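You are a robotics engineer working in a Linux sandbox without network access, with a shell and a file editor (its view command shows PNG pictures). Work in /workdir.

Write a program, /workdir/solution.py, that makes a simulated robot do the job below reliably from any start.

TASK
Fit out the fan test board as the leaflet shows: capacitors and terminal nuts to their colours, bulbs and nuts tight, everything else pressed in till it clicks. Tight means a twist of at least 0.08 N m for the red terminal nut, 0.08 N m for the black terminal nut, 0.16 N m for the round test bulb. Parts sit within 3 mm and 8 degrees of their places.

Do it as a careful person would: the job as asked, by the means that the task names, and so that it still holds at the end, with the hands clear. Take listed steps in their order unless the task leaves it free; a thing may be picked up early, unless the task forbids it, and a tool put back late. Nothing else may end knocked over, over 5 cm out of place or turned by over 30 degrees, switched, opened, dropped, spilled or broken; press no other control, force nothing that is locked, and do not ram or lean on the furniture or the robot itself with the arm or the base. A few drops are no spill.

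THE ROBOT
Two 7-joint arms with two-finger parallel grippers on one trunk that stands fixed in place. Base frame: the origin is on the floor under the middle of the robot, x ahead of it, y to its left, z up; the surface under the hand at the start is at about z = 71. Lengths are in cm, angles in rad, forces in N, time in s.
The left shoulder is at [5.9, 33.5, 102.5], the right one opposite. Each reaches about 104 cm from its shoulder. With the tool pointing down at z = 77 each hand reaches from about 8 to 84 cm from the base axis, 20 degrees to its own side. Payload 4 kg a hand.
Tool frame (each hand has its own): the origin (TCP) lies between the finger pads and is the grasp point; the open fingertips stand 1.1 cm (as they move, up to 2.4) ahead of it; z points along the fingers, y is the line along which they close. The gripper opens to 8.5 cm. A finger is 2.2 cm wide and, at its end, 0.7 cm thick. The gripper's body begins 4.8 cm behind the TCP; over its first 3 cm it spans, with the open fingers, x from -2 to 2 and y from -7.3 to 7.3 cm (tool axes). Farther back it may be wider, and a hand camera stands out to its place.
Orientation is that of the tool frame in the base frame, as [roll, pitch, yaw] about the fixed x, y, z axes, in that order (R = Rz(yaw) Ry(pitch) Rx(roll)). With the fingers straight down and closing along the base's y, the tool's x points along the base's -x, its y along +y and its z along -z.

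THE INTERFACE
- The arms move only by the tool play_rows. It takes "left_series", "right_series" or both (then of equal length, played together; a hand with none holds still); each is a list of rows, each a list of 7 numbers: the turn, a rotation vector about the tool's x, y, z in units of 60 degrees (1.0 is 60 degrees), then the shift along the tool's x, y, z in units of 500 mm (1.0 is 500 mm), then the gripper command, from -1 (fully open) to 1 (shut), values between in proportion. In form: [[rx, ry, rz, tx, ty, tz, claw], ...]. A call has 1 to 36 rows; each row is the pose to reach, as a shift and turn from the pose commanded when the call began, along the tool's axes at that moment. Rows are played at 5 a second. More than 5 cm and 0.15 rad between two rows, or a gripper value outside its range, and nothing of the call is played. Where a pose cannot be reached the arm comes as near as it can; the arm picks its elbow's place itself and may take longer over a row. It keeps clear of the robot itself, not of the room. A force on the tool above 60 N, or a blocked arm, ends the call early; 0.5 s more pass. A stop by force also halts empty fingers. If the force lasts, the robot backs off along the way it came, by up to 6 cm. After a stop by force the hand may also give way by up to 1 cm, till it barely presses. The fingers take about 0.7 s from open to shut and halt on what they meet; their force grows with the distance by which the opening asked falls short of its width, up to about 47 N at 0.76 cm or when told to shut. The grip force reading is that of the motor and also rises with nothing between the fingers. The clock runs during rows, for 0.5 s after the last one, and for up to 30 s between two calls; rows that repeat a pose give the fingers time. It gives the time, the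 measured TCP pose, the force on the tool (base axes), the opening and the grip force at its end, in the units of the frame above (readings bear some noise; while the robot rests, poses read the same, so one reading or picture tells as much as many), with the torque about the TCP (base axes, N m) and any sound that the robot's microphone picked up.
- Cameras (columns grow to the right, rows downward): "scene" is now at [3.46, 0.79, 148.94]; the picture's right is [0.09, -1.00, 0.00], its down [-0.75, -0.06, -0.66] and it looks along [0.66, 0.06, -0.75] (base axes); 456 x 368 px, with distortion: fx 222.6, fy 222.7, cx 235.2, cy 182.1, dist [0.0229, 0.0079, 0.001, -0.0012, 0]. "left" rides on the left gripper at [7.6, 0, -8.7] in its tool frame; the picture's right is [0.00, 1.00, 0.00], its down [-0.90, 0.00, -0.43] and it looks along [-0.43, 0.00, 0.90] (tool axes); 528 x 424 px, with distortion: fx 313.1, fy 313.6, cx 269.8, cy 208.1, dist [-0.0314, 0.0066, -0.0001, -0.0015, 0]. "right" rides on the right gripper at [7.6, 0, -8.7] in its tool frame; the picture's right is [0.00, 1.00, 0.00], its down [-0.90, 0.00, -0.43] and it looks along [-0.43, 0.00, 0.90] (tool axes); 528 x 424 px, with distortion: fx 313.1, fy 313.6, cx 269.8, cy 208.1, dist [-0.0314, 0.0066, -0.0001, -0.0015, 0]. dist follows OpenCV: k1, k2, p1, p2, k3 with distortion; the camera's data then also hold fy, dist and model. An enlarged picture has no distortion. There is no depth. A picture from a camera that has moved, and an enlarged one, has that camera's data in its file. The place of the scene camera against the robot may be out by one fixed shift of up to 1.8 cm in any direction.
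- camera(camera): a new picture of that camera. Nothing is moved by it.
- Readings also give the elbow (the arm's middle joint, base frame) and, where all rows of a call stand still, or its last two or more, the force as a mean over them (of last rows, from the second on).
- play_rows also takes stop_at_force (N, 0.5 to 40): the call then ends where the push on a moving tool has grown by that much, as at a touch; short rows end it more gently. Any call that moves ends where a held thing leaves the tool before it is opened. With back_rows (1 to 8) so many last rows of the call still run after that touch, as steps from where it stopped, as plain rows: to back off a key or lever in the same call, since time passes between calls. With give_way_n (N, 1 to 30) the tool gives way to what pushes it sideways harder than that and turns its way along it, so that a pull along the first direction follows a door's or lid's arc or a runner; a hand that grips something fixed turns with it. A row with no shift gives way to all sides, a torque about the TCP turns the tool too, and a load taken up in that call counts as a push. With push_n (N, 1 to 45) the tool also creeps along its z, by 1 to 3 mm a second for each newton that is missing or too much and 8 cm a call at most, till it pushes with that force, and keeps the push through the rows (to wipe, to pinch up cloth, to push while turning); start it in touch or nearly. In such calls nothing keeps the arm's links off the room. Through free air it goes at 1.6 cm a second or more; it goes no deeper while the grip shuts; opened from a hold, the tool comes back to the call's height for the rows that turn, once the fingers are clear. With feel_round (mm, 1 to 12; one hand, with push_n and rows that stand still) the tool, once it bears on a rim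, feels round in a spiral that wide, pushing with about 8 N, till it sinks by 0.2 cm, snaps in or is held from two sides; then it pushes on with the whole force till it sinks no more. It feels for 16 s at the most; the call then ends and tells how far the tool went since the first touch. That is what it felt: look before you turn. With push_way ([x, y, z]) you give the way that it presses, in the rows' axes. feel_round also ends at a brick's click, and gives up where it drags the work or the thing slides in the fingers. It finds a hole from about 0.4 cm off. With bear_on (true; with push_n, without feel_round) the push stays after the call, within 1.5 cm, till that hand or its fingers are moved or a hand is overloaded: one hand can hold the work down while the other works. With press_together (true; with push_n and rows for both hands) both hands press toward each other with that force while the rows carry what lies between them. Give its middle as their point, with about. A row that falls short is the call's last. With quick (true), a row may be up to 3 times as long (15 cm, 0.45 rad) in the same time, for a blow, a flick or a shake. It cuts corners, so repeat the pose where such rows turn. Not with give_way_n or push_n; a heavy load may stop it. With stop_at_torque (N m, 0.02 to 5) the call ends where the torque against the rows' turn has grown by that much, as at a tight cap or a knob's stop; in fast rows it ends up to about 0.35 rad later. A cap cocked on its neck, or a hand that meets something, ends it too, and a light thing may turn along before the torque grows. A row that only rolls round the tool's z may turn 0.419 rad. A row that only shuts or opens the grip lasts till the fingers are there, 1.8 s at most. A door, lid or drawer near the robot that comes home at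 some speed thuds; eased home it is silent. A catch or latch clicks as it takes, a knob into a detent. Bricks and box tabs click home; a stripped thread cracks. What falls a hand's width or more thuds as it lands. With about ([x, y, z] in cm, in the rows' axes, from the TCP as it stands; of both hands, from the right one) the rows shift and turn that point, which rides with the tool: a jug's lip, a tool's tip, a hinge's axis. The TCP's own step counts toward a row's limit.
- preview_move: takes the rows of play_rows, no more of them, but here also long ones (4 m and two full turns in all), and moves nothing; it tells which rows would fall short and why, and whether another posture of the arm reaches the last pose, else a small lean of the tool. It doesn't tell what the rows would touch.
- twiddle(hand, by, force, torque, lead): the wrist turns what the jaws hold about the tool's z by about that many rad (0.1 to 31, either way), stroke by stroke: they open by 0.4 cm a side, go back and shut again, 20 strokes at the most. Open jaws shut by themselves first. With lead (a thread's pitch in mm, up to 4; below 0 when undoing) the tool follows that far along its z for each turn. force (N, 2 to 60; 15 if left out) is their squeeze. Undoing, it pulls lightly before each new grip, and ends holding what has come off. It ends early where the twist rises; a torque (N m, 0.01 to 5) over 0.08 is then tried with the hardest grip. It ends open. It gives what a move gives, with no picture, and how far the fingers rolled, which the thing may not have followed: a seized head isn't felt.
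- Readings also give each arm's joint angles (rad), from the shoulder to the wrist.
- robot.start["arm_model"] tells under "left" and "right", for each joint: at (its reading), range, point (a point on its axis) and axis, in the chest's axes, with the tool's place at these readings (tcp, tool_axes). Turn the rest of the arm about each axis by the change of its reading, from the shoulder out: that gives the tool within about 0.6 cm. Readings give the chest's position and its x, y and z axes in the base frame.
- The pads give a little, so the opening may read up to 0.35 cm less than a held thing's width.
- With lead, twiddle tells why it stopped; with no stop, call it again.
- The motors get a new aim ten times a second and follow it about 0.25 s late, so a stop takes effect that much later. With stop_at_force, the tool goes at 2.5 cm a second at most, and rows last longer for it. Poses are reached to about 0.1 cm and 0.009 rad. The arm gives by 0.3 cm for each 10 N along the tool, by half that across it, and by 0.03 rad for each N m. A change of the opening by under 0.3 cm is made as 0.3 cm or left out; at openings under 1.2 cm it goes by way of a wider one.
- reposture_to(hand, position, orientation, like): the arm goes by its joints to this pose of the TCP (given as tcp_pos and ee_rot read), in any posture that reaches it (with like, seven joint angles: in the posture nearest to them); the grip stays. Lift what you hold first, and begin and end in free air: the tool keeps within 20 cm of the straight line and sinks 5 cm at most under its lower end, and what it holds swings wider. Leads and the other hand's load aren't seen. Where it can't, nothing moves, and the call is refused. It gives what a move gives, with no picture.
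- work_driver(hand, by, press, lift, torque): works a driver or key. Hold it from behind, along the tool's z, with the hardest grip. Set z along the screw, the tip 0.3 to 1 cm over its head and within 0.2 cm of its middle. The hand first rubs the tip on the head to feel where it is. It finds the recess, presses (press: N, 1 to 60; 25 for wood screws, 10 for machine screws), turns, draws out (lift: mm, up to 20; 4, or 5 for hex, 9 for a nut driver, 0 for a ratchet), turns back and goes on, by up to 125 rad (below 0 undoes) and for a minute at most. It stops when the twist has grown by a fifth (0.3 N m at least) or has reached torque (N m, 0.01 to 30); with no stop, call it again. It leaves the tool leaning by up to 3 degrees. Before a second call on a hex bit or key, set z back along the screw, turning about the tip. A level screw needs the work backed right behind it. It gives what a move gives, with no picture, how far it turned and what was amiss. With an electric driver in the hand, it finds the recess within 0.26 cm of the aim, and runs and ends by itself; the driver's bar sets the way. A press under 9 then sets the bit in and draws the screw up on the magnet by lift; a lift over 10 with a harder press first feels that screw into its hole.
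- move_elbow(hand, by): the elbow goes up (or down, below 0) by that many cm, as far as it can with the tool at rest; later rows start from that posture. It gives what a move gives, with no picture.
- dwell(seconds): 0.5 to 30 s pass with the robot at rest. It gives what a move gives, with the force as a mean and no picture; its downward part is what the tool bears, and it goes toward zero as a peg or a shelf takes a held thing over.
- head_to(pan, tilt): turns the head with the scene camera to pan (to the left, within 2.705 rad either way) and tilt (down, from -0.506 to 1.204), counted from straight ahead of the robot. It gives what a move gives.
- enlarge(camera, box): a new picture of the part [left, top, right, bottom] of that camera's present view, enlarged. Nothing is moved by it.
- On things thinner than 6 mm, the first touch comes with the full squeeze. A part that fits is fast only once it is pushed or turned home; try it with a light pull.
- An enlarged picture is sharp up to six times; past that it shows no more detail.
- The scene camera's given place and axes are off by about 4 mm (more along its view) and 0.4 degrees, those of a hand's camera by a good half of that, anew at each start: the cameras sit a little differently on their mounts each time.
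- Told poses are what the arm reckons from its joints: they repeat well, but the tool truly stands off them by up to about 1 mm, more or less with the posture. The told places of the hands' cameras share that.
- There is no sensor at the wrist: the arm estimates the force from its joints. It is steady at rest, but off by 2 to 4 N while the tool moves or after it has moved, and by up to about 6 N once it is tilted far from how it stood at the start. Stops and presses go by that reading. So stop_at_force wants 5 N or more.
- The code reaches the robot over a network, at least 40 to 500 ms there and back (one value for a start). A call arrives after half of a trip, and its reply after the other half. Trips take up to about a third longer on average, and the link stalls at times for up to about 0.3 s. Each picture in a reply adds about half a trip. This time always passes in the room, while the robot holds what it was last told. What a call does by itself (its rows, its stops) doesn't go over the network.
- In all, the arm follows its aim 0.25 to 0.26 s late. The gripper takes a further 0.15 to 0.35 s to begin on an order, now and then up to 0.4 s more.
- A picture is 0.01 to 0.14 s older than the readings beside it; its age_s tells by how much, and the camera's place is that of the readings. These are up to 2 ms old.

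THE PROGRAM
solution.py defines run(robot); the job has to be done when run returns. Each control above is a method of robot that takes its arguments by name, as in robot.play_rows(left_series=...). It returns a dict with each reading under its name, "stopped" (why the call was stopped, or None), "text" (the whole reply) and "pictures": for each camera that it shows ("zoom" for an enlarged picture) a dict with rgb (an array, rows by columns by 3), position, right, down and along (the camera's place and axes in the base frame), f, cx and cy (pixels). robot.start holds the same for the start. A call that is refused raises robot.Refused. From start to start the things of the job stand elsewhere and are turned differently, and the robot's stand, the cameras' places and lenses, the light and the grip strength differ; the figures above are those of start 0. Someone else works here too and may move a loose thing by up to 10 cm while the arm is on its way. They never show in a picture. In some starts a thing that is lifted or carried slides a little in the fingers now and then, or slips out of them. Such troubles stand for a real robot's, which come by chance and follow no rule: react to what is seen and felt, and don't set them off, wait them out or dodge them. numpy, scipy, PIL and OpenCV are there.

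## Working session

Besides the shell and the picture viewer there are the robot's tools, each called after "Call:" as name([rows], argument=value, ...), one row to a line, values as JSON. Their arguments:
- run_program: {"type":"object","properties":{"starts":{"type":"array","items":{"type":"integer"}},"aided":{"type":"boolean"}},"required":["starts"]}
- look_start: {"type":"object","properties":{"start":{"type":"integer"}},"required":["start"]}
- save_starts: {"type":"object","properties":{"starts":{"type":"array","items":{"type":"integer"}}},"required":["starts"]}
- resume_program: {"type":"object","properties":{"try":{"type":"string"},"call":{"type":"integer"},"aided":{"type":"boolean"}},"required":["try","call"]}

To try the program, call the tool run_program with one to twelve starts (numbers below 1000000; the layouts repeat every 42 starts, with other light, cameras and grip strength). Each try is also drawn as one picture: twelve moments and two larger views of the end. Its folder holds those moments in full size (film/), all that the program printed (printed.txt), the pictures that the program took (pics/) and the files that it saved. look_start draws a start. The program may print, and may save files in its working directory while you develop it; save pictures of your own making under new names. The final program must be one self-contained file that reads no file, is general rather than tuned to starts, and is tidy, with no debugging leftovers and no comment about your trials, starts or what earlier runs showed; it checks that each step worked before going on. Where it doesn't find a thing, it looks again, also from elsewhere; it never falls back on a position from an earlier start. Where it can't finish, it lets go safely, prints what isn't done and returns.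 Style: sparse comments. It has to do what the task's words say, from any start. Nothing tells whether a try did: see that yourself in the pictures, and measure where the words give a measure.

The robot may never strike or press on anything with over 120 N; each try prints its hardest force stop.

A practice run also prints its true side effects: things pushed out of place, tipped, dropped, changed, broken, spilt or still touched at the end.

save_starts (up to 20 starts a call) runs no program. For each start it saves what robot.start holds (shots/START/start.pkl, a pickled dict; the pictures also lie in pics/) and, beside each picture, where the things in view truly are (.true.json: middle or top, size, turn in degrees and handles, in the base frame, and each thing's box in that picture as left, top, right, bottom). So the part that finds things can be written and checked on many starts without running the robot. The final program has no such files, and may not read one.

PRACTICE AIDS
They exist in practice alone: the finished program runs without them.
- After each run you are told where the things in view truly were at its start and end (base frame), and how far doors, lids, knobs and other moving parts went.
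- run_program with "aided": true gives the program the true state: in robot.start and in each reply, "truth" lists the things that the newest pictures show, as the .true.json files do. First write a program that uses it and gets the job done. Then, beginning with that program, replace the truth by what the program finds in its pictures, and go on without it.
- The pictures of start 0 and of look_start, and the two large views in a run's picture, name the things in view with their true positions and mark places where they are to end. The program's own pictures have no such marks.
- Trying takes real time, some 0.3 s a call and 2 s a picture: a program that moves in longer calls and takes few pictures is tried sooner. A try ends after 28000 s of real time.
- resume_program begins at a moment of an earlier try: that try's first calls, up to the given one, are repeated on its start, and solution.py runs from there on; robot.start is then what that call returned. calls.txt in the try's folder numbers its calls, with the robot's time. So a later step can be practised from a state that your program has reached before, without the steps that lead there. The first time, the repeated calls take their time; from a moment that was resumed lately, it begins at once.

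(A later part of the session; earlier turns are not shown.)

```bash
cd /workdir; sed -n 1,340p dev/g_job.py
```

```text
# ---------------------------------------------------------------- the job

# Per side, from the board's middle: where the camera stands, what it looks at, and how the hand is turned.
SURVEY = {"right": [((-20, -30, 32), (-9, -30), 0), ((-4, -42, 32), (-7, -32), 0), ((3, -40, 32), (11, -32), 0),
                    ((-8, -32, 32), (11, -30), 0), ((1, -20, 32), (10, -28), 0), ((1, -26, 32), (-7, -28), 0),
                    ((-12, -12, 32), (-11, -18), 0), ((-8, -8, 32), (0, 0), 70), ((-3, -2, 19), (-1, -6), 85),
                    ((-8, -2, 32), (0, 0), -70), ((-3, -8, 19), (-1, -4), -85)],
          "left": [((-20, 30, 32), (-9, 30), 0), ((-4, 42, 32), (-7, 32), 0), ((-4, 38, 32), (6, 32), 0),
                   ((2, 22, 32), (5, 30), 0), ((1, 26, 32), (-7, 28), 0), ((-10, 24, 32), (4, 30), 0),
                   ((-12, 12, 32), (-11, 18), 0), ((-8, 8, 32), (0, 0), -70), ((-3, -2, 19), (-1, 2), -85),
                   ((-8, 2, 32), (0, 0), 70), ((-3, 4, 19), (-1, 0), 85)]}
STOCK = {"right": list(KINDS)[:8], "left": list(KINDS)[8:]}
ON_TABLE = belief((1, 1, 0.02), (0.001, 0.001, 0.1))
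TROUBLE = (Setback, ArithmeticError, LookupError, ValueError)


def squeeze(kind, width):
    """The opening to ask for: shut, but gentle on glass."""
    return width - 0.6 if kind.name == "bulb" and width > 4 else 0.0


def on_table(T):
    """The board's pose, level and standing on the table."""
    return pose(frame(EZ, T[:3, 1]), (*T[:2, 3], TABLE_HEIGHT + BOARD_HEIGHT))


def swivel(T, axis, by):
    """Poses that turn the tool clockwise about an upright axis."""
    n = int(abs(by) / 0.12) + 1
    return [pose(about(EZ, -by * k / n), axis) @ moved(T, -axis) for k in range(1, n + 1)]


class Fitter:
    def __init__(self, robot):
        self.robot, self.jobs, self.readings = robot, jobs(), dict(robot.start, clicked=False)
        self.arms = [Arm(robot, side, self.readings) for side in ("left", "right")]
        self.bench = Bench(self.jobs)

    @property
    def clicked(self):
        return self.readings["clicked"]

    def other(self, arm):
        return self.arms[self.arms[0] is arm]

    def go(self, arm, goal, relief, opening=None, needed=True):
        """Takes an arm to the goal, with the other one out of its way unless that holds a part."""
        if not self.other(arm).part:
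            self.other(arm).park(relief)
        if opening is not None:
            arm.rise(relief)
            arm.opening = opening
        if not arm.travel(goal, relief) and needed:
            raise Setback(f"the {arm.side} arm does not reach its goal")

    def view_from(self, arm, eye, target, relief, roll=0):
        self.go(arm, arm.viewpoint(eye, target, relief, roll), relief, needed=False)
        return arm.view()

    # ------------------------------------------------------------ finding things

    def find_board(self):
        """Finds the board roughly with the head's camera."""
        picture, (pan, tilt) = self.robot.start["pictures"]["scene"], self.robot.start["head pan, tilt"]
        best = 0, None
        for aside in (0, 0.3, -0.3, 0.6, -0.6):
            found = locate(BOARD, "plate", on_table(shift(62, 0)), [View(picture)], 24, 12)
            best = max(best, found, key=first_of)
            note('board', found[0], found[1][:3, 3])  #D
            if best[0] > 0.15:
                break
            for arm in self.arms:
                arm.move(moved(arm.T, arm.rest[:3, 3] - arm.T[:3, 3]))
            self.robot.head_to(pan=pan + aside, tilt=tilt)
            picture = self.robot.camera(camera="scene")["pictures"]["scene"]
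        if best[0] < 0.08:
            raise Setback("the board is not to be found")
        self.bench.board = self.bench.origin = on_table(best[1])

    def calibrate(self, arm, views):
        """Fits the board together with the error of the camera's mount, and takes the plate as a grey card."""
        before = views[0].T
        board = locate(BOARD, "plate", self.bench.board, [views[k] for k in (6, 7, 9)], 4, 6)[1]
        for spans in ((0.8, 0.6, 0.45, 0.3), (0.3, 0.2, 0.15, 0.1)):
            board = fit(BOARD, on_table(board), views, spans, ON_TABLE, every=2, mount=belief(0.3, 0.004))
        arm.mount = arm.mount @ inv(before) @ views[0].T
        plate = apply(board, BOARD.skin[BOARD.skin[:, 6] == COLOURS.index("plate"), :3])
        light = np.log(np.vstack([v.colours(plate[v.clear(plate, [])]) for v in views]) + 1)
        arm.balance = np.exp((-0.045, 0, 0.043) - np.median(light - light.mean(1, keepdims=True), 0))
        for view in views:
            view.rgb *= np.float32(arm.balance)
        self.bench.board = self.bench.origin = on_table(board)
        note('calib', arm.side, (inv(before) @ views[0].T)[:3, 3], rotvec((inv(before) @ views[0].T)[:3, :3]) / DEG, board[:3, 3], eul(board), judge(BOARD, board, views))  #D

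    def survey(self, arm):
        bench, relief = self.bench, Relief(self.bench)
        views = [self.view_from(arm, apply(bench.origin, np.array(eye)),
                                apply(bench.origin, np.array([*target, -BOARD_HEIGHT])), relief, roll)
                 for eye, target, roll in SURVEY[arm.side]]
        self.calibrate(arm, views)
        beside = bench.origin @ shift(-6.3, 30.5 * arm.link.side, MAT_HEIGHT - BOARD_HEIGHT)
        bench.mats[arm.side] = locate(MATS[arm.side], "mat", beside, views[:6], 6, 12, [(BOARD, bench.board)])[1]
        bench.sort_out(views, bench.origin[:3, 3] + (0, 24 * arm.link.side, 0), 26, STOCK[arm.side], False)
        note('found', *[f'{p.kind.name[:5]}{p.centre.round(1)}{p.score:.2f}' if p.T is not None else p.kind.name + ' MISSING' for p in bench.parts if p.kind.name in STOCK[arm.side]])  #D
        snap('survey', views[:7], bench.things())  #D

    def take_stock(self):
        if restore(self): return  #D
        self.find_board()
        for arm in reversed(self.arms):
            self.survey(arm)

    def inspect(self, spot, radius):
        """Looks at a patch of the bench from four sides and brings what is known of it up to date."""
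        bench, relief = self.bench, Relief(self.bench)
        spot = np.array([*spot[:2], bench.table])
        arm = self.arms[int(spot[1] < 0)]
        arm.rise(relief)
        arm.opening = 8.5
        views = [self.view_from(arm, spot + (x, y, 22 + radius), spot, relief)
                 for x, y in ((-13, 0), (-3, -10), (4, 0), (-3, 10))]
        others = bench.things()[1:]
        board = fit(BOARD, on_table(bench.board), views, (0.8, 0.6, 0.45, 0.3, 0.2, 0.15), ON_TABLE, others, 2)
        if judge(BOARD, board, views, others) > max(0.2, judge(BOARD, bench.board, views, others)) + 0.05:
            note('  board moved', (board - bench.board)[:3, 3], eul(board))  #D
            bench.board = on_table(board)
        bench.sort_out(views, spot, radius, KINDS, True)
        note('inspect', spot, 'missing', [p.kind.name for p in bench.parts if p.T is None and p.bay is None])  #D
        snap('inspect', views, bench.things())  #D

    def seek(self, part):
        """Looks for a missing part all over the bench, first where it is likeliest."""
        near = part.last_seen
        if near is None:
            near = apply(self.bench.origin, np.array([0, 28 if part.kind.name in STOCK["left"] else -28, 0]))
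        spots = [apply(self.bench.origin, np.array([x, y, 0])) for x in (-11, 7) for y in (-38, -19, 0, 19, 38)]
        for spot in sorted(spots, key=lambda s: np.linalg.norm(s - near)):
            self.inspect(spot, 13)
            if any(p.kind is part.kind for p in self.bench.loose()):
                return
        raise Missing(f"no {part.kind.name} is to be found")

    def check_grasp(self, arm):
        """Measures how the part sits in the fingers; tells whether that is much as it was taken to be."""
        part, kind, others, believed = arm.part, arm.part.kind, self.bench.things(), arm.load
        view = arm.view(apply(believed, kind.shape.middle), kind.shape.reach + 0.7)
        doubt, expected = arm.doubt, [believed] + [arm.T @ inv(arm.planned.G)] * (arm.doubt == "failed")
        if doubt != "new":
            expected[0] = view.T @ inv(arm.sight[0].T) @ arm.sight[1]
            if has_slid(kind.shape, *arm.sight, view):
                doubt = "knocked" if doubt else "slid"
            if doubt and kind.name == "bulb" and arm.width < 3.6:
                doubt = "swung"
        found = fit_held(kind, expected, arm.T, arm.width, view, others, doubt)
        T = right_way_round(part, found, view, others)
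        note('  in hand', judge(kind.shape, T, [view], others, kind.colour), arm.doubt, doubt, np.round(GATE, 2) if arm.doubt != 'new' else '', np.round(RATIO, 1), (apply(T, kind.shape.middle) - apply(believed, kind.shape.middle)) @ arm.T[:3, :3], (rotvec(T[:3, :3] @ believed[:3, :3].T) @ arm.T[:3, :3] / DEG).round(1), 'SLID' * int(doubt != arm.doubt or np.any(np.greater(kind.differ(believed, T), (0.17, 0.06)))))  #D
        snap('hand', [view], [(kind.shape, T)], others)  #D
        arm.grasp, arm.doubt = Grasps(inv(T) @ arm.T, arm.grasp.width, arm.grasp.flaw), None
        if doubt not in (None, "touched") or T is not found:
            arm.sight = view, T
        if T is not found:
            arm.planned = arm.grasp
        return np.all(np.less(kind.differ(believed, T), (0.3, 0.1)))

    def check_board(self, arm, job, radius):
        """Measures where the board is, around the job's place and as this camera sees it."""
        bench = self.bench
        held = [(arm.part.shape, arm.load)] if arm.part else []
        view = arm.view(apply(bench.board @ job.seat, job.depth * EZ), radius, held)
        others = bench.things()[1:]
        score, board, wide = 0.0, bench.board, (0.7, 0.5, 0.35) if radius > 5 else ()
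        for turned in (0, -4, 4, -9, 9) if wide else (0,):
            T = on_table(bench.board @ job.seat @ pose(about(EZ, turned * DEG)) @ inv(job.seat))
            T = close_fit(BOARD, T, view, others, belief((1, 1, 0.04), (0.002, 0.002, 0.02)), wide)
            score, board = max((score, board), (judge(BOARD, T, [view], others) - 0.08 * bool(turned), T), key=first_of)
            if score > 0.4:
                break
        note('  board', score, (board @ job.seat - bench.board @ job.seat)[:3, 3], eul(board)[2])  #D
        snap('board', [view], [(BOARD, board), *held], others)  #D
        if score > 0.15:
            bench.board = board
        elif wide:
            self.find_board_again(arm)

    def find_board_again(self, arm):
        bench, relief, before = self.bench, Relief(self.bench), self.bench.board
        views = [self.view_from(arm, before[:3, 3] + (-8, y, 36), before[:3, 3], relief) for y in (-6, 6)]
        score, board = locate(BOARD, "plate", on_table(before), views, 13, 30, bench.things()[1:])
        note('  board again', score, board[:3, 3], eul(board))  #D
        if score > 0.15:
            bench.board = on_table(board)
        raise Setback("the board was not where it had been")

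    # ------------------------------------------------------------ moving parts

    def shut(self, arm, part, grasp):
        """Closes the fingers on a part; tells whether they found its width."""
        arm.grip(squeeze(part.kind, grasp.width))
        if not -0.4 < arm.width - grasp.width < 0.3:
            note('  BAD WIDTH', arm.width, grasp.width)  #D
            arm.grip(max(arm.width, grasp.width) + 0.6)
            part.bad_holds.append(grasp)
            return False
        arm.part, arm.grasp, arm.planned, arm.doubt, part.held = part, grasp, grasp, "new", True
        return True

    def let_go(self, arm, slack=0.4):
        arm.part = None
        arm.grip(arm.width + 2 * slack)

    def draw_out(self, arm):
        arm.move(moved(arm.T, 2.2 * straight_up(arm.T)), 0.6)

    def reach_down(self, arm, goal, relief):
        """Brings the open fingers down round a part; tells whether nothing was in their way."""
        near = moved(goal, 1.8 * straight_up(goal))
        self.go(arm, moved(near, EZ * max(0.8, relief.lift(near, arm.cloud(), 0.7))), relief)
        return arm.creep(near) and arm.creep(goal, 0.3)

    def pick(self, part, step):
        """Takes a part, unless a close look shows it so far off that the step has to be planned anew."""
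        arm, kind, relief, others = step.arm, part.kind, Relief(self.bench), self.bench.things(part)
        opening, watch = step.grasp.width + 2 * step.slack, step.T @ step.grasp.G @ shift(z=-5.5)
        self.go(arm, moved(watch, EZ * relief.lift(watch, hand_cloud(float(step.grasp.width), 0.5))), relief, opening)
        view = arm.view(part.centre, kind.shape.reach + 2)
        tries = [close_fit(kind.shape, step.T, view, others, belief((0.5, 0.5, 0.07), (0.07, 0.07, 0.3)), wide)
                 for wide in ((), (0.45, 0.35, 0.3))]
        T = right_way_round(part, max(tries, key=lambda U: support(kind.shape, U, view, others)), view, others)
        note('  sees', judge(kind.shape, T, [view], others, kind.colour), np.round(kind.differ(step.T, T), 2))  #D
        snap('pick', [view], [(kind.shape, T)], others)  #D
        if judge(kind.shape, T, [view], others, kind.colour) < max(0.1, DOUBTFUL / (1 + part.setbacks)):
            part.lose()
            raise Setback(f"the {kind.name} is not where it was")
        part.T = T
        if np.any(np.greater(kind.differ(step.T, T), np.array([0.35, 0.12]) * (0.3 + 1.4 * step.slack))):
            return
        if not (self.reach_down(arm, T @ step.grasp.G, relief) and self.shut(arm, part, step.grasp)):
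            self.draw_out(arm)
            part.bad_holds.append(step.grasp)
            part.lose()
            raise Setback(f"the fingers missed the {kind.name}")
        arm.grasp = Grasps(step.grasp.G @ shift(*(inv(T @ step.grasp.G) @ arm.T)[:3, 3] * (1, 0, 1)),
                           step.grasp.width, step.grasp.flaw)
        self.check_grasp(arm)
        self.draw_out(arm)
        arm.rise(Relief(self.bench))

    def aim(self, giver, taker, grasp):
        """Where the taker has to go, by its own view of the part, and the grasp that it gets there."""
        kind, shape, believed = giver.part.kind, giver.part.shape, giver.load
        view = taker.view(apply(believed, shape.middle), shape.reach + 1.5, [giver.blind])
        T = close_fit(shape, believed, view, (), belief((0.15, 0.15, 0.07), 0.015, view.T[:3, :3]), (0.3,))
        note('  taker sees', judge(shape, T, [view], (), kind.colour), (apply(T, shape.middle) - apply(believed, shape.middle)) @ taker.T[:3, :3])  #D
        snap('taker', [view], [(shape, T)])  #D
        if judge(shape, T, [view], (), kind.colour) > 0.25:
            return T @ grasp.G, grasp
        if kind.name != "bulb" or giver.width > 3.6:
            return believed @ grasp.G, grasp
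        T = fit_held(kind, [believed], giver.T, giver.width, view, (), "swung")
        note('  SWUNG', judge(shape, T, [view], (), kind.colour), np.round(kind.differ(T, believed), 2))  #D
        goal = moved(believed @ grasp.G, apply(T, shape.globe[1]) - apply(believed, shape.globe[1]))
        return goal, Grasps(inv(T) @ goal, grasp.width, grasp.flaw)

    def hand_over(self, giver, step, planner):
        taker, part, relief = step.arm, giver.part, planner.relief
        spot = planner.meeting(giver, giver.grasp, taker, step.grasp)
        if spot is None:
            part.bad_holds.append(step.grasp)
            raise Setback("the hands cannot meet")
        self.go(giver, spot @ giver.grasp.G, relief)
        if not self.check_grasp(giver):
            return
        self.go(taker, giver.load @ step.grasp.G @ shift(z=-13), relief, step.grasp.width + 0.9)
        taker.move(giver.load @ step.grasp.G @ shift(z=-5), 2, stop_at_force=10)
        goal, grasp = self.aim(giver, taker, step.grasp)
        if not (taker.creep(goal @ shift(z=-2)) and taker.creep(goal, 0.3) and self.shut(taker, part, grasp)):
            taker.move(goal @ shift(z=-12), 1.5)
            taker.park(relief)
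            part.bad_holds.append(step.grasp)
            raise Setback(f"the {taker.side} hand missed the {part.kind.name}")
        self.let_go(giver)
        giver.move(giver.T @ shift(z=-10), 1.2)
        giver.park(relief)
        self.check_grasp(taker)

    def set_down(self, arm, step, relief):
        part = arm.part
        self.go(arm, moved(step.T @ arm.grasp.G, 2.5 * EZ), relief)
        self.check_grasp(arm)
        if arm.creep(moved(step.T @ arm.grasp.G, 0.5 * EZ)):
            arm.creep(moved(step.T @ arm.grasp.G, -0.6 * EZ), 0.12, 6)
        part.T, part.held = moved(arm.load, EZ * (step.T - arm.load)[2, 3]), False
        self.let_go(arm, 0.5)
        self.draw_out(arm)

    def put_aside(self, arm):
        """Puts the held part down out of the way: in a proper rest if it can, else just as it hangs."""
        part = arm.part
        planner = Planner(self.arms, self.bench, part, None)
        step = planner.aside(arm, arm.grasp)
        plan_note(None, step)  #D
        if step.action:
            return self.set_down(arm, step, planner.relief)
        goal = pose(FINGERS_DOWN, planner.clearing())
        self.go(arm, moved(goal, EZ * planner.relief.lift(goal, arm.cloud())), planner.relief)
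        arm.creep(goal, 0.2, 6)
        part.T = arm.load
        part.lose()
        self.let_go(arm, 0.8)
        self.draw_out(arm)

    def nudge(self, part, planner):
        """Slides a hemmed-in part free; tells whether there was a way to."""
        arm, start, way = planner.nudge()
        if arm is None:
            return False
        note(' > nudge', arm.side, start[:3, 3], way)  #D
        relief = Relief(self.bench)
        self.go(arm, moved(start, EZ * relief.lift(start, hand_cloud(0, 0.0))), relief, 0.0)
        if arm.creep(start, 0.3):
            arm.creep(moved(start, way), 0.2, 10)
            arm.move(moved(arm.T, -0.4 * unit(way)))
        part.T = moved(part.T, way)
        part.lose()
        return True

    # ------------------------------------------------------------ fitting parts

    def height(self, arm, job):
        """How far the held part's foot is above the rim of its place."""
        return (inv(self.bench.board @ job.seat) @ arm.load)[2, 3] - job.depth

    def has_entered(self, arm, job, pressed=False):
        """Whether the held part stands in its place, neither on the rim nor deeper than it could be."""
        T = inv(self.bench.board @ job.seat) @ arm.load
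        return ((-0.3 if pressed else job.catch) < T[2, 3] < job.depth - job.entry
                and np.hypot(*T[:2, 3]) < 0.75 and angle(T[:3, 2], EZ) < 15 * DEG)
```

```bash
cd /workdir; sed -n 341,700p dev/g_job.py; cat dev/z_debug.py dev/off.py dev/mk.py
```

```text
    def insert(self, arm, job, step, relief):
        """Starts the held part into its place; tells whether it stayed in the fingers as planned."""
        bench, seat = self.bench, inv(self.bench.board) @ step.T

        def over(height):
            return bench.board @ shift(z=job.depth + height) @ seat @ arm.grasp.G

        self.go(arm, over(2.5 + relief.lift(over(2.5), arm.cloud(), 0.7)), relief)
        if not self.check_grasp(arm):
            return False
        self.check_board(arm, job, 8)
        for attempt in range(3):
            if not arm.creep(over(0.8)):
                break
            if not self.check_grasp(arm):
                arm.rise(relief)
                return False
            self.check_board(arm, job, 4.5)
            arm.move(over(0.45))
            arm.move(over(0.25))
            note('  aim', (arm.T - over(0.25))[:3, 3], gap(arm.T, over(0.25))[1] / DEG)  #D
            arm.creep(over(-job.depth - 0.2), 0.12)
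            note('  TOUCH', job.kind.name, self.height(arm, job), 'of', job.depth, (arm.T - over(0))[:2, 3])  #D
            if self.height(arm, job) > -job.entry and not self.clicked:
                arm.push(10, [arm.T] * 5, feel_round=3 + attempt)
                arm.press(3)
                note('  FELT', self.height(arm, job), (arm.T - over(0))[:2, 3])  #D
                if self.has_entered(arm, job) and not self.clicked:
                    arm.doubt = "touched"
                    self.check_grasp(arm)
            if self.clicked and not job.pitch or self.has_entered(arm, job):
                return True
            arm.doubt = "failed"
            arm.move(moved(arm.T, EZ * max(0.5, 0.3 - self.height(arm, job))), 0.5)
        raise Setback(f"the {job.kind.name} does not go in")

    def leave_in_place(self, arm, job):
        arm.part.T = arm.load
        job.receive(arm.part, self.bench.board)
        self.let_go(arm, 0.35)
        self.draw_out(arm)

    def give_up_place(self, job, why):
        part, job.part = job.part, None
        part.T = self.bench.board @ job.seat
        part.lose()
        raise Setback(f"the {job.kind.name} {why}")

    def press_in(self, arm, job):
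        """Presses the held part home as hard as the grip bears."""
        if not self.clicked:
            arm.press(26)
            note('  PUSHED', job.kind.name, (inv(self.bench.board @ job.seat) @ arm.load)[:3, 3], angle(arm.load[:3, 2], EZ) / DEG, self.clicked, arm.reading('contact_force'))  #D
            arm.press(3)
        if not self.clicked:
            arm.doubt = "touched"
            self.check_grasp(arm)
            if not self.has_entered(arm, job, True):
                raise Setback(f"the {job.kind.name} slid in the fingers")
        job.done = self.clicked
        self.leave_in_place(arm, job)

    def thumb(self, job):
        """Presses on the part's top with shut fingers till it clicks."""
        bench, shape = self.bench, job.kind.shape
        tilts = np.array([0, 15, -15, 30, -30])
        R = about(EY, tilts * DEG) @ FINGERS_DOWN
        edge = np.stack([0.9 * np.sign(-R[:, 2, 0].round(3)), 0 * tilts, fingertip(0) + 0 * tilts], 1)
        tips = Grasps(pose(R, shape.high[2] * EZ - np.einsum("nij,nj->ni", R, edge)), 0 * tilts, 0.02 * np.abs(tilts))
        relief, poses = Relief(bench, job.part), job.seat @ pose(yaws(30 if job.kind.round else 90))
        costs = np.array([hold_costs(arm, relief, bench.board @ poses, tips, 47, 2.0, (0.0,))[0] for arm in self.arms])
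        costs += [[[0.003 * gap(arm.T, bench.board @ job.seat)[0] + 0.1 * gap(arm.T, bench.board @ T @ tips.G[0])[1]]
                   for T in poses] for arm in self.arms]
        if not np.isfinite(costs.min()):
            return
        side, turned, k = np.unravel_index(costs.argmin(), costs.shape)
        arm, home = self.arms[side], poses[turned] @ tips.G[k]
        self.go(arm, bench.board @ shift(z=job.depth + 4) @ home, Relief(bench), 4.0)
        self.check_board(arm, job, 8)
        arm.opening = 0.0
        arm.creep(bench.board @ shift(z=job.proud + 0.7) @ home)
        arm.creep(bench.board @ shift(z=-0.9) @ home, 0.2)
        touch = (inv(bench.board) @ arm.T - home)[2, 3]
        note('  thumb touches', touch, 'expected', job.proud)  #D
        for force in (35, 45):
            if not self.clicked and -0.6 < touch < job.depth - job.entry + 0.25:
                arm.press(force)
                note('  THUMB', job.kind.name, arm.side, tilts[k], force, (inv(bench.board) @ arm.T - home)[:3, 3], self.clicked, arm.reading('contact_force'))  #D
        if touch > -0.6:
            arm.press(3)
        job.done, job.proud = self.clicked, float(np.clip((inv(bench.board) @ arm.T - home)[2, 3], 0, job.depth))
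        arm.move(bench.board @ shift(z=job.depth + 4) @ home, 1.5)
        if touch <= -0.6 and not job.done:
            self.give_up_place(job, "is not in its place")

    def catch_thread(self, arm, job, relief):
        """Turns the held part under light pressure, so that a light pull no longer lifts it."""
        axis, globe = (self.bench.board @ job.seat)[:3, 3], job.kind.shape.globe
        for _ in range(2):
            if globe:  # the socket holds the foot, so the bulb stands straight once its globe is over the middle
                arm.push(5, line_to(arm.T, moved(arm.T, (axis - apply(arm.load, globe[1])) * (1, 1, 0)), 0.1))
            start, pivot = arm.T, axis if globe else arm.load[:3, 3]
            ahead = np.array(swivel(start, pivot, np.clip(arm.roll_left, 0.05, 2.2)))
            free = np.isfinite(relief.crowding(ahead, hand_cloud(float(arm.grasp.width), 0.35)))
            free[:4] = True
            arm.push(7, [start, *ahead[:np.argmin([*(free & arm.link.is_steady(ahead)), False])]])
            arm.press(3)
            note('  THREAD', gap(start, arm.T)[1], 'height', self.height(arm, job), (axis - apply(arm.load, job.kind.shape.middle))[:2])  #D
            if not self.has_entered(arm, job) or arm.is_held_down():
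                break
            arm.play(swivel(arm.T, pivot, -gap(start, arm.T)[1]))
            arm.creep(moved(start, -0.5 * EZ), 0.12)
        if not self.has_entered(arm, job):
            raise Setback(f"the thread of the {job.kind.name} does not catch")
        self.leave_in_place(arm, job)

    def screw(self, job):
        """Turns a threaded part down, stroke by stroke, till the twist shows that it is tight."""
        bench, relief, is_nut = self.bench, Relief(self.bench, job.part), job.kind.family == "nut"
        plans = [(*strokes(arm, relief, bench.board @ job.seat, TURNING[job.kind.family]), arm) for arm in self.arms]
        _, grasp, first, last, arm = min(plans, key=lambda plan: plan[0] + 0.003 * gap(plan[4].T, bench.board)[0])
        if grasp is None:
            raise Setback(f"no hand can turn the {job.kind.name}")
        note('  turn', arm.side, first, last, _, round(angle(grasp.G[:3, 2], -EZ) / DEG))  #D

        def hold(by=0.0):
            height = max(0.0, job.proud - job.turned / (2 * np.pi) * job.pitch)
            return bench.board @ job.seat @ pose(about(EZ, first - by), height * EZ) @ grasp.G

        def sweep(start, end):
            angles = np.linspace(start, end, int(abs(end - start) / (0.38 if is_nut else 0.12)) + 2)[1:]
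            if is_nut:
                return [arm.T @ pose(about(EZ, a - start)) for a in angles]
            return [moved(hold(a), -EZ * max(0, a - start) / (2 * np.pi) * job.pitch) for a in angles]

        self.go(arm, moved(hold(), 5 * EZ), Relief(bench), grasp.width + 0.7)
        self.check_board(arm, job, 8)
        if not self.reach_down(arm, hold(), Relief(bench)):
            return self.draw_out(arm)
        stops, limit = 0, job.turned + 1.6 * job.run
        while job.turned < limit:
            before = arm.T
            if is_nut and job.turned > job.run + 2:
                reply = arm.call("twiddle", hand=arm.side, by=min(first - last, 2.0), lead=10 * job.pitch, torque=0.16)
                job.done, by = "torque asked" in str(reply["stopped"]), reply.get("fingers rolled", 0)
                arm.opening = grasp.width + 0.7
            else:
                arm.grip(grasp.width - (0.4 if is_nut else 0.6))
                if abs(arm.width - grasp.width) > 0.36:
                    arm.grip(grasp.width + 0.7)
                    break
                before, rows = arm.T, sweep(0, np.clip(arm.roll_left, 0.3, first - last))
                why = arm.play(rows) if is_nut else arm.play(rows, stop_at_torque=0.35)
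                by = (0.4 - rotvec(arm.T[:3, :3] @ before[:3, :3].T)[2]) % (2 * np.pi) - 0.4
                stops = stops + 1 if why and by < 0.6 else 0
                job.done = not is_nut and by < 0.25 and stops >= (2 if job.turned > 0.95 * job.run else 4)
                note('  STROKE', by, job.turned, arm.T[2, 3] - hold()[2, 3], arm.width, arm.reading('moment'), arm.reading('contact_force'), arm.reading('grasp_force'))  #D
                is_jammed = np.linalg.norm(arm.reading("contact_force")) > 16
                arm.grip(grasp.width + 0.7)
                if is_jammed and not job.done:
                    break
            job.turned += max(by, 0.3)
            if job.done:
                break
            arm.play(sweep((0.4 - rotvec(arm.T[:3, :3] @ hold()[:3, :3].T)[2]) % (2 * np.pi) - 0.4, 0))
            arm.move(hold())
        note('  SCREWED', job.kind.name, job.turned, job.done)  #D
        arm.move(moved(arm.T, 5 * EZ), 1)

    def tug(self, job):
        """Takes hold of a part that would not go home and pulls lightly: if it is loose, it comes out again."""
        bench, part = self.bench, job.part
        part.T = bench.board @ job.seat
        planner = Planner(self.arms, bench, part, job)
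        arm = min(self.arms, key=lambda arm: planner.seat_costs[arm].min())
        grasp = planner.grasps[planner.seat_costs[arm].argmin()]
        place = shift(z=job.proud) @ inv(bench.board) @ planner.seating(arm, single(grasp))[1][0] @ grasp.G
        self.go(arm, bench.board @ shift(z=5) @ place, Relief(bench), grasp.width + 0.7)
        self.check_board(arm, job, 8)
        if not (self.reach_down(arm, bench.board @ place, Relief(bench)) and self.shut(arm, part, grasp)):
            self.draw_out(arm)
            self.give_up_place(job, "does not stand as it should")
        if arm.is_held_down():
            job.done = not job.pitch and job.proud < 0.2
            self.let_go(arm, 0.35)
            part.held = False
        else:
            job.part = part.bay = None
        self.draw_out(arm)

    # ------------------------------------------------------------ the order of work

    def choose(self, job):
        """The part of the job's kind that is easiest to fit, and how to take it."""
        bench = self.bench
        for part in bench.parts:
            if part.T is None and part.astray:
                part.astray = False
                self.inspect(part.last_seen, 13)
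        if not any(p.kind is job.kind for p in bench.loose()):
            self.seek(next(p for p in bench.parts if p.kind is job.kind and p.bay is None))
        for part in bench.loose():
            if job.takes(part.kind, part.T, bench.board):
                job.receive(part, bench.board)
                raise Setback(f"the {part.kind.name} already stands in its place")
        plans = [(p, Planner(self.arms, bench, p, job).from_rest(p.T)) for p in bench.loose() if p.kind is job.kind]
        return min(plans, key=lambda plan: plan[1].cost + plan[0].setbacks)

    def make_room(self, part, step, job):
        """For a part that is hard to take: what to move to a clearing first, if that is the better way."""
        shifted = Planner(self.arms, self.bench, part, job).to_clearing()
        ways = [(step.cost, part, step), (shifted.cost + 4.5, part, shifted)]
        for near in self.bench.loose():
            if near is not part and np.linalg.norm(near.centre - part.centre) < 8:
                shifted = Planner(self.arms, self.bench, near, job).to_clearing()
                freed = Planner(self.arms, self.bench, part, job, near).from_rest(part.T)
                ways.append((shifted.cost + freed.cost + 1.5, near, shifted))
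        note('  ways', [(round(float(c), 1), p.kind.name) for c, p, _ in ways])  #D
        return min(ways, key=first_of)[1:]

    def fetch(self, job):
        part, step = self.choose(job)
        if step.cost > 6.5:
            part, step = self.make_room(part, step, job)
        if not step.action:
            planner = Planner(self.arms, self.bench, part, job)
            if part.setbacks % 3 != 2 and self.nudge(part, planner):
                return
            planner.relief.relax(min(0.35, 0.1 + 0.05 * part.setbacks))
            step = planner.to_clearing()
            note('  RELAXED', part.setbacks, step.cost)  #D
        if not step.action:
            part.lose()
            raise Setback(f"there is no way to take the {part.kind.name}")
        plan_note(job, step)  #D
        self.pick(part, step)
        if step.action == "shift" and part.held:
            self.put_aside(step.arm)
            part.setbacks += 1

    def bring(self, job):
        """Takes a part of the job's kind to its place, a step at a time."""
        for _ in range(16):
            arm = next((arm for arm in self.arms if arm.part), None)
            if arm is None:
                self.fetch(job)
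                continue
            planner = Planner(self.arms, self.bench, arm.part, job)
            step = planner.from_hand(arm) if arm.part.kind is job.kind else Step()
            plan_note(job, step)  #D
            self.readings["clicked"] = False
            if not step.action:
                arm.part.bad_holds.append(arm.grasp)
                self.put_aside(arm)
            elif step.action == "hand over":
                self.hand_over(arm, step, planner)
            elif step.action == "set down":
                self.set_down(arm, step, planner.relief)
            elif self.insert(arm, job, step, planner.relief):
                return self.catch_thread(arm, job, planner.relief) if job.pitch else self.press_in(arm, job)
        raise Setback(f"the {job.kind.name} does not get to its place")

    def recover(self, job, afresh):
        """Gives up a part that has slipped out and gets the hands clear; afresh also puts a held part down."""
        for arm in self.arms:
            part, arm.part = arm.part, None
            if part:
                arm.grip(arm.opening)
                part.T = arm.load
                in_place = job.takes(part.kind, part.T, self.bench.board)
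                if in_place and (not arm.pinches or self.clicked or arm.is_held_down()):
                    arm.part, job.done = part, self.clicked
                    self.leave_in_place(arm, job)
                elif arm.pinches:
                    arm.part, arm.doubt = part, "failed" if arm.doubt != "new" else "new"
                else:
                    part.lose()
            arm.rise(Relief(self.bench))
        for arm in self.arms:
            if arm.part and afresh:
                part = arm.part
                part.bad_holds.append(arm.grasp)
                self.put_aside(arm)
                if part.T is not None:
                    part.lose()

    def work(self, job):
        checkpoint(self, job)  #D
        self.readings["clicked"] = False
        deadline = self.readings["time"] + 900
        for attempt in range(8):
            try:
                if job.part is None:
                    self.bring(job)
                for step in (self.screw if job.pitch else self.thumb, self.tug):
                    if not job.done:
                        step(job)
            except Missing as setback:
                return print(setback)
            except TROUBLE:
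                note('SETBACK', sys.exc_info()[1] if isinstance(sys.exc_info()[1], Setback) else traceback.format_exc())  #D
                with contextlib.suppress(*TROUBLE):
                    self.recover(job, attempt % 2 == 1)
            if job.done or self.readings["time"] > deadline:
                return

    def stand_back(self):
        """Puts down whatever is held and takes the hands clear."""
        for arm in self.arms:
            with contextlib.suppress(*TROUBLE):
                if arm.part:
                    self.put_aside(arm)
            with contextlib.suppress(*TROUBLE):
                arm.rise(Relief(self.bench))
                arm.opening = arm.opening if arm.part else 8.5
                arm.park(Relief(self.bench))

    def run(self):
        try:
            self.take_stock()
            regulator = next(job for job in self.jobs if job.kind.name == "regulator")
            for job in self.jobs + self.jobs:
                if skip(job): continue  #D
                if not job.done and (job.kind.name != "knob" or regulator.part):
                    self.work(job)
        except Setback as setback:
            print(setback)
        checkpoint(self, None)  #D
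        if self.bench.board is not None:
            self.stand_back()
        for job in self.jobs:
            if not job.done:
                print("Not done:", job)


def run(robot):
    begin(robot)  #D
    Fitter(robot).run()


# DEBUG
import os, pickle, sys, time, glob, traceback
np.set_printoptions(suppress=True, precision=2, linewidth=250)
STATE = dict(calls=0, time=0.0, snaps=0, log=None, robot=None)
def eul(T): return Rotation.from_matrix(T[:3, :3]).as_euler('xyz', degrees=True).round(1)
def note(*a):
    if STATE['log']:
        print(f"{STATE['time']:7.1f}", *[round(float(x), 2) if isinstance(x, (float, np.floating)) else x for x in a], file=STATE['log'], flush=True)
def begin(robot):
    STATE.update(log=open('log.txt', 'w'), calls_log=open('mycalls.txt', 'w'), robot=robot, time=robot.start['time'], t0=time.time())
    os.makedirs('dbg', exist_ok=True)
def called(arm, control, arguments, reply):
    STATE['time'] = reply.get('time', STATE['time'])
    if control in ('camera', 'enlarge'):
        STATE['truth'] = reply.get('truth'); return
    extra = {k: v for k, v in reply.items() if not k.startswith(('time', 'stopped', 'stops so far', 'text', 'pictures', 'truth', 'chest', 'head', 'left_', 'right_', 'left joints allow', 'right joints allow'))}
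    args = {k: (len(v) if k.endswith('series') else np.round(v, 2).tolist() if not isinstance(v, str) else v) for k, v in arguments.items()}
    r = lambda n: reply.get(arm.side + '_' + n)
    print(f"{STATE['time']:7.1f}", control, args, 'p', r('tcp_pos'), 'F', r('contact_force'), 'M', r('moment'), 'w', r('gripper_width'), r('grasp_force'), 'q', r('joint angles'), (reply['stopped'] or '')[:110], extra or '', file=STATE['calls_log'], flush=True)
    if (extra and extra != {'heard': 'snap'} and 'sank and bears' not in str(reply['stopped'])) or (reply['stopped'] and not any(w in reply['stopped'] for w in ('as much as was asked', 'sank and bears'))): note('    !', arm.side, control, (reply['stopped'] or '')[:110], extra or '')
def plan_note(job, step):
    if step.action:
        tool = None if step.T is None else step.T @ step.grasp.G
        note(' >', step.action, step.arm.side, round(float(step.cost), 1), 'w', step.grasp and float(step.grasp.width), '' if tool is None else (tool[:3, 3].round(1), 'tilt', round(angle(tool[:3, 2], -EZ) / DEG)), step.slack)
def snap(tag, views, items, others=None):
    for v in views:
        im = np.clip(v.rgb[..., ::-1], 0, 255).astype('u1').copy()
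        for sh, T in items:
            if sh is LEAFLET: continue
            seen = open_edges(sh, T, v, in_line(sh, T, v, items if others is None else others), 1); P, M, role, _ = sh.contour(apply(inv(T), v.eye)); role = np.minimum(role, seen); seen = role > 0
            for q, r in zip(v.project(apply(T, P[seen])), role[seen]):
                cv2.circle(im, (int(q[0] * 16), int(q[1] * 16)), 16 if len(views) == 1 else 8, [0, (255, 255, 0), (0, 255, 255), (0, 255, 0)][r], -1, cv2.LINE_AA, 4)
        STATE['snaps'] += 1
        name = f"dbg/{STATE['time']:06.1f}_{STATE['snaps']:03d}_{tag}"
        cv2.imwrite(name + '.jpg', im)
        if len(views) == 1 or tag == 'inspect':
            names = {id(k.shape): k.name for k in KINDS.values()}; names.update({id(BOARD): 'board', id(LEAFLET): 'leaflet', id(MATS['left']): 'left', id(MATS['right']): 'right'})
            blind = lambda s: names.get(id(s)) or next(round(w / 10, 1) for w in range(90) if hand_shape.cache_info() and abs(s.corners[0][:, 1].max() + w / 20) < 0.03)
            pickle.dump(dict(png=cv2.imencode('.jpg', np.clip(v.rgb, 0, 255).astype('u1'), [1, 97])[1], f=v.f, centre=v.centre, T=v.T, blinds=[(blind(s), T) for s, T in v.blinds], items=[(names[id(s)], T) for s, T in items], others=[(names[id(s)], T) for s, T in others or []], truth=STATE.get('truth')), open(name + '.pkl', 'wb'))
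def dump(f):
    b = f.bench
    return dict(board=b.board, origin=b.origin, mats=b.mats, parts=[(p.T, p.bay, p.last_seen, p.setbacks) for p in b.parts], jobs=[(None if j.part is None else b.parts.index(j.part), j.done) for j in f.jobs], arms=[(a.mount, a.balance, a.opening, a.lens | dict(rgb=a.lens['rgb'].shape)) for a in f.arms], job=None, time=STATE['time'])
def checkpoint(f, job):
    k = (f.jobs + [None]).index(job)
    note('=====', k, job, 'cpu', round(time.process_time()), 'real', round(time.time() - STATE['t0']))
    pickle.dump(dump(f), open(f'dbg/state{k:02d}.pkl', 'wb'))
def restore(f):
    if not CFG.get('state') or f.robot.start['time'] < 1: return False
    d, b = pickle.load(open(CFG['state'], 'rb')), f.bench
    b.board, b.origin, b.mats = d['board'], d['origin'], d['mats']
    for p, v in zip(b.parts, d['parts']): p.T, p.bay, p.last_seen, p.setbacks = v
    for j, (k, done) in zip(f.jobs, d['jobs']): j.part, j.done = None if k is None else b.parts[k], done
    for a, v in zip(f.arms, d['arms']): a.mount, a.balance, a.opening = v[:3]
    return True
def skip(job):
    only = CFG.get('only', {}).get(int(round(STATE['robot'].start['left_tcp_pos'][0] * 100)))
    return job.done or (only is not None and not any(w in job.kind.name for w in only.split()))
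_run = run
def run(robot):
    try: _run(robot)
    except Exception: note(traceback.format_exc()); print('CRASH', traceback.format_exc()[-300:])
    note('END cpu', round(time.process_time()), 'real', round(time.time() - STATE['t0']))
def print(*a, **k):
    import builtins
    if 'file' in k: builtins.print(*a, **k)
    else: note(*a)
"""offline Fitter from a state file: F=fitter(start,'runs/.../stateNN.pkl')"""
import os; os.environ['PARTS']='a_geom b_models c_vision d_arm e_bench f_plan g_job'
exec(open('/workdir/dev/lib.py').read())
def note(*a): print(*a)
class FakeRobot:
    Refused=KeyError
    def __init__(s,k): s.start=pickle.load(open(f'/workdir/shots/{k%42}/start.pkl','rb'))
def fitter(k,path):
    f=Fitter(FakeRobot(k)); d,b=pickle.load(open(path,'rb')),f.bench
    b.board,b.origin,b.mats=d['board'],d['origin'],d['mats']
    for p,v in zip(b.parts,d['parts']): p.T,p.bay,p.last_seen,p.setbacks=v
    for j,(k,done) in zip(f.jobs,d['jobs']): j.part,j.done=None if k is None else b.parts[k],done
    return f
SH={k.name:k.shape for k in KINDS.values()}; SH.update(board=BOARD,leaflet=LEAFLET,**MATS)
def saved(path):
    d=pickle.load(open(path,'rb')); v=View.__new__(View); v.f,v.centre,v.T=d['f'],d['centre'],d['T']; v.rgb=np.float32(cv2.imdecode(d['png'],1)); v.size=np.array(v.rgb.shape[1::-1])
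    v.blinds=[(SH[s] if isinstance(s,str) else hand_shape(s),T) for s,T in d['blinds']]
    return v,d['items'],[(SH[s],T) for s,T in d['others']]
#!/usr/bin/env python3
"""mk.py [final] [start=kinds ...] [state=path]"""
import sys,re,pickle,py_compile
src=''.join(open(f'/workdir/dev/{f}.py').read() for f in 'a_geom b_models c_vision d_arm e_bench f_plan g_job'.split())
if 'final' in sys.argv:
    src=''.join(l for l in src.splitlines(True) if not l.rstrip().endswith('#D'))
    src=re.sub(r'\n{4,}','\n\n\n',src)
else:
    cfg={'only':{}}
    for a in sys.argv[1:]:
        k,v=a.split('=')
        if k.isdigit(): cfg['only'][int(round(pickle.load(open(f'/workdir/shots/{k}/start.pkl','rb'))['left_tcp_pos'][0]*100))]=v.replace(',',' ')
        else: cfg[k]=v
    src+=open('/workdir/dev/z_debug.py').read()+f'CFG = {cfg!r}\n'
open('/workdir/solution.py','w').write(src); py_compile.compile('/workdir/solution.py',doraise=True); print(len(src.splitlines()),'lines')
```

Call:
save_starts(starts=[20,21,22,23,24,25,26,27,28,29,30,31,68,110])

```text
shots/20: start.pkl, pics/000_scene.true.json, pics/000_right.true.json, pics/000_left.true.json
shots/21: start.pkl, pics/000_scene.true.json, pics/000_right.true.json, pics/000_left.true.json
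shots/22: start.pkl, pics/000_scene.true.json, pics/000_right.true.json, pics/000_left.true.json
shots/23: start.pkl, pics/000_scene.true.json, pics/000_right.true.json, pics/000_left.true.json
shots/24: start.pkl, pics/000_scene.true.json, pics/000_right.true.json, pics/000_left.true.json
shots/25: start.pkl, pics/000_scene.true.json, pics/000_right.true.json, pics/000_left.true.json
shots/26: start.pkl, pics/000_scene.true.json, pics/000_right.true.json, pics/000_left.true.json
shots/27: start.pkl, pics/000_scene.true.json, pics/000_right.true.json, pics/000_left.true.json
shots/28: start.pkl, pics/000_scene.true.json, pics/000_right.true.json, pics/000_left.true.json
shots/29: start.pkl, pics/000_scene.true.json, pics/000_right.true.json, pics/000_left.true.json
shots/30: start.pkl, pics/000_scene.true.json, pics/000_right.true.json, pics/000_left.true.json
shots/31: start.pkl, pics/000_scene.true.json, pics/000_right.true.json, pics/000_left.true.json
shots/68: start.pkl, pics/000_scene.true.json, pics/000_right.true.json, pics/000_left.true.json
shots/110: start.pkl, pics/000_scene.true.json, pics/000_right.true.json, pics/000_left.true.json
```

Call:
look_start(start=26)

```text
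time: 0.0
left_tcp_pos: [50.55, 37.13, 103.24]
left_ee_rot: [-3.142, 0.002, -3.141]
left_contact_force: [-0.1, -0.1, -0.1]
left_moment: [0.01, 0.0, 0.0]
left_gripper_width: 8.53
left_grasp_force: 0.1
left_joint angles: [0.428, 0.401, 0.775, 1.499, -0.284, 1.354, -2.773]
left_elbow: [21.59, 26.68, 141.01]
right_tcp_pos: [51.7, -16.7, 99.61]
right_ee_rot: [-3.141, 0.0, -3.141]
right_contact_force: [0.0, 0.1, 0.0]
right_moment: [-0.01, 0.0, 0.0]
right_gripper_width: 8.53
right_grasp_force: 0.1
right_joint angles: [-0.113, 0.574, -0.77, 1.405, 0.401, 1.323, 2.466]
right_elbow: [28.19, -36.28, 138.12]
chest position: [0.02, -0.01, 102.48]
chest axes: [[1.0, -0.0002, 0.0], [0.0002, 1.0, 0.0], [0.0, 0.0, 1.0]]
head pan, tilt: [0.106, 1.037]
pictures: runs/025_start26/pics/000_scene.png, runs/025_start26/pics/000_right.png, runs/025_start26/pics/000_left.png
```

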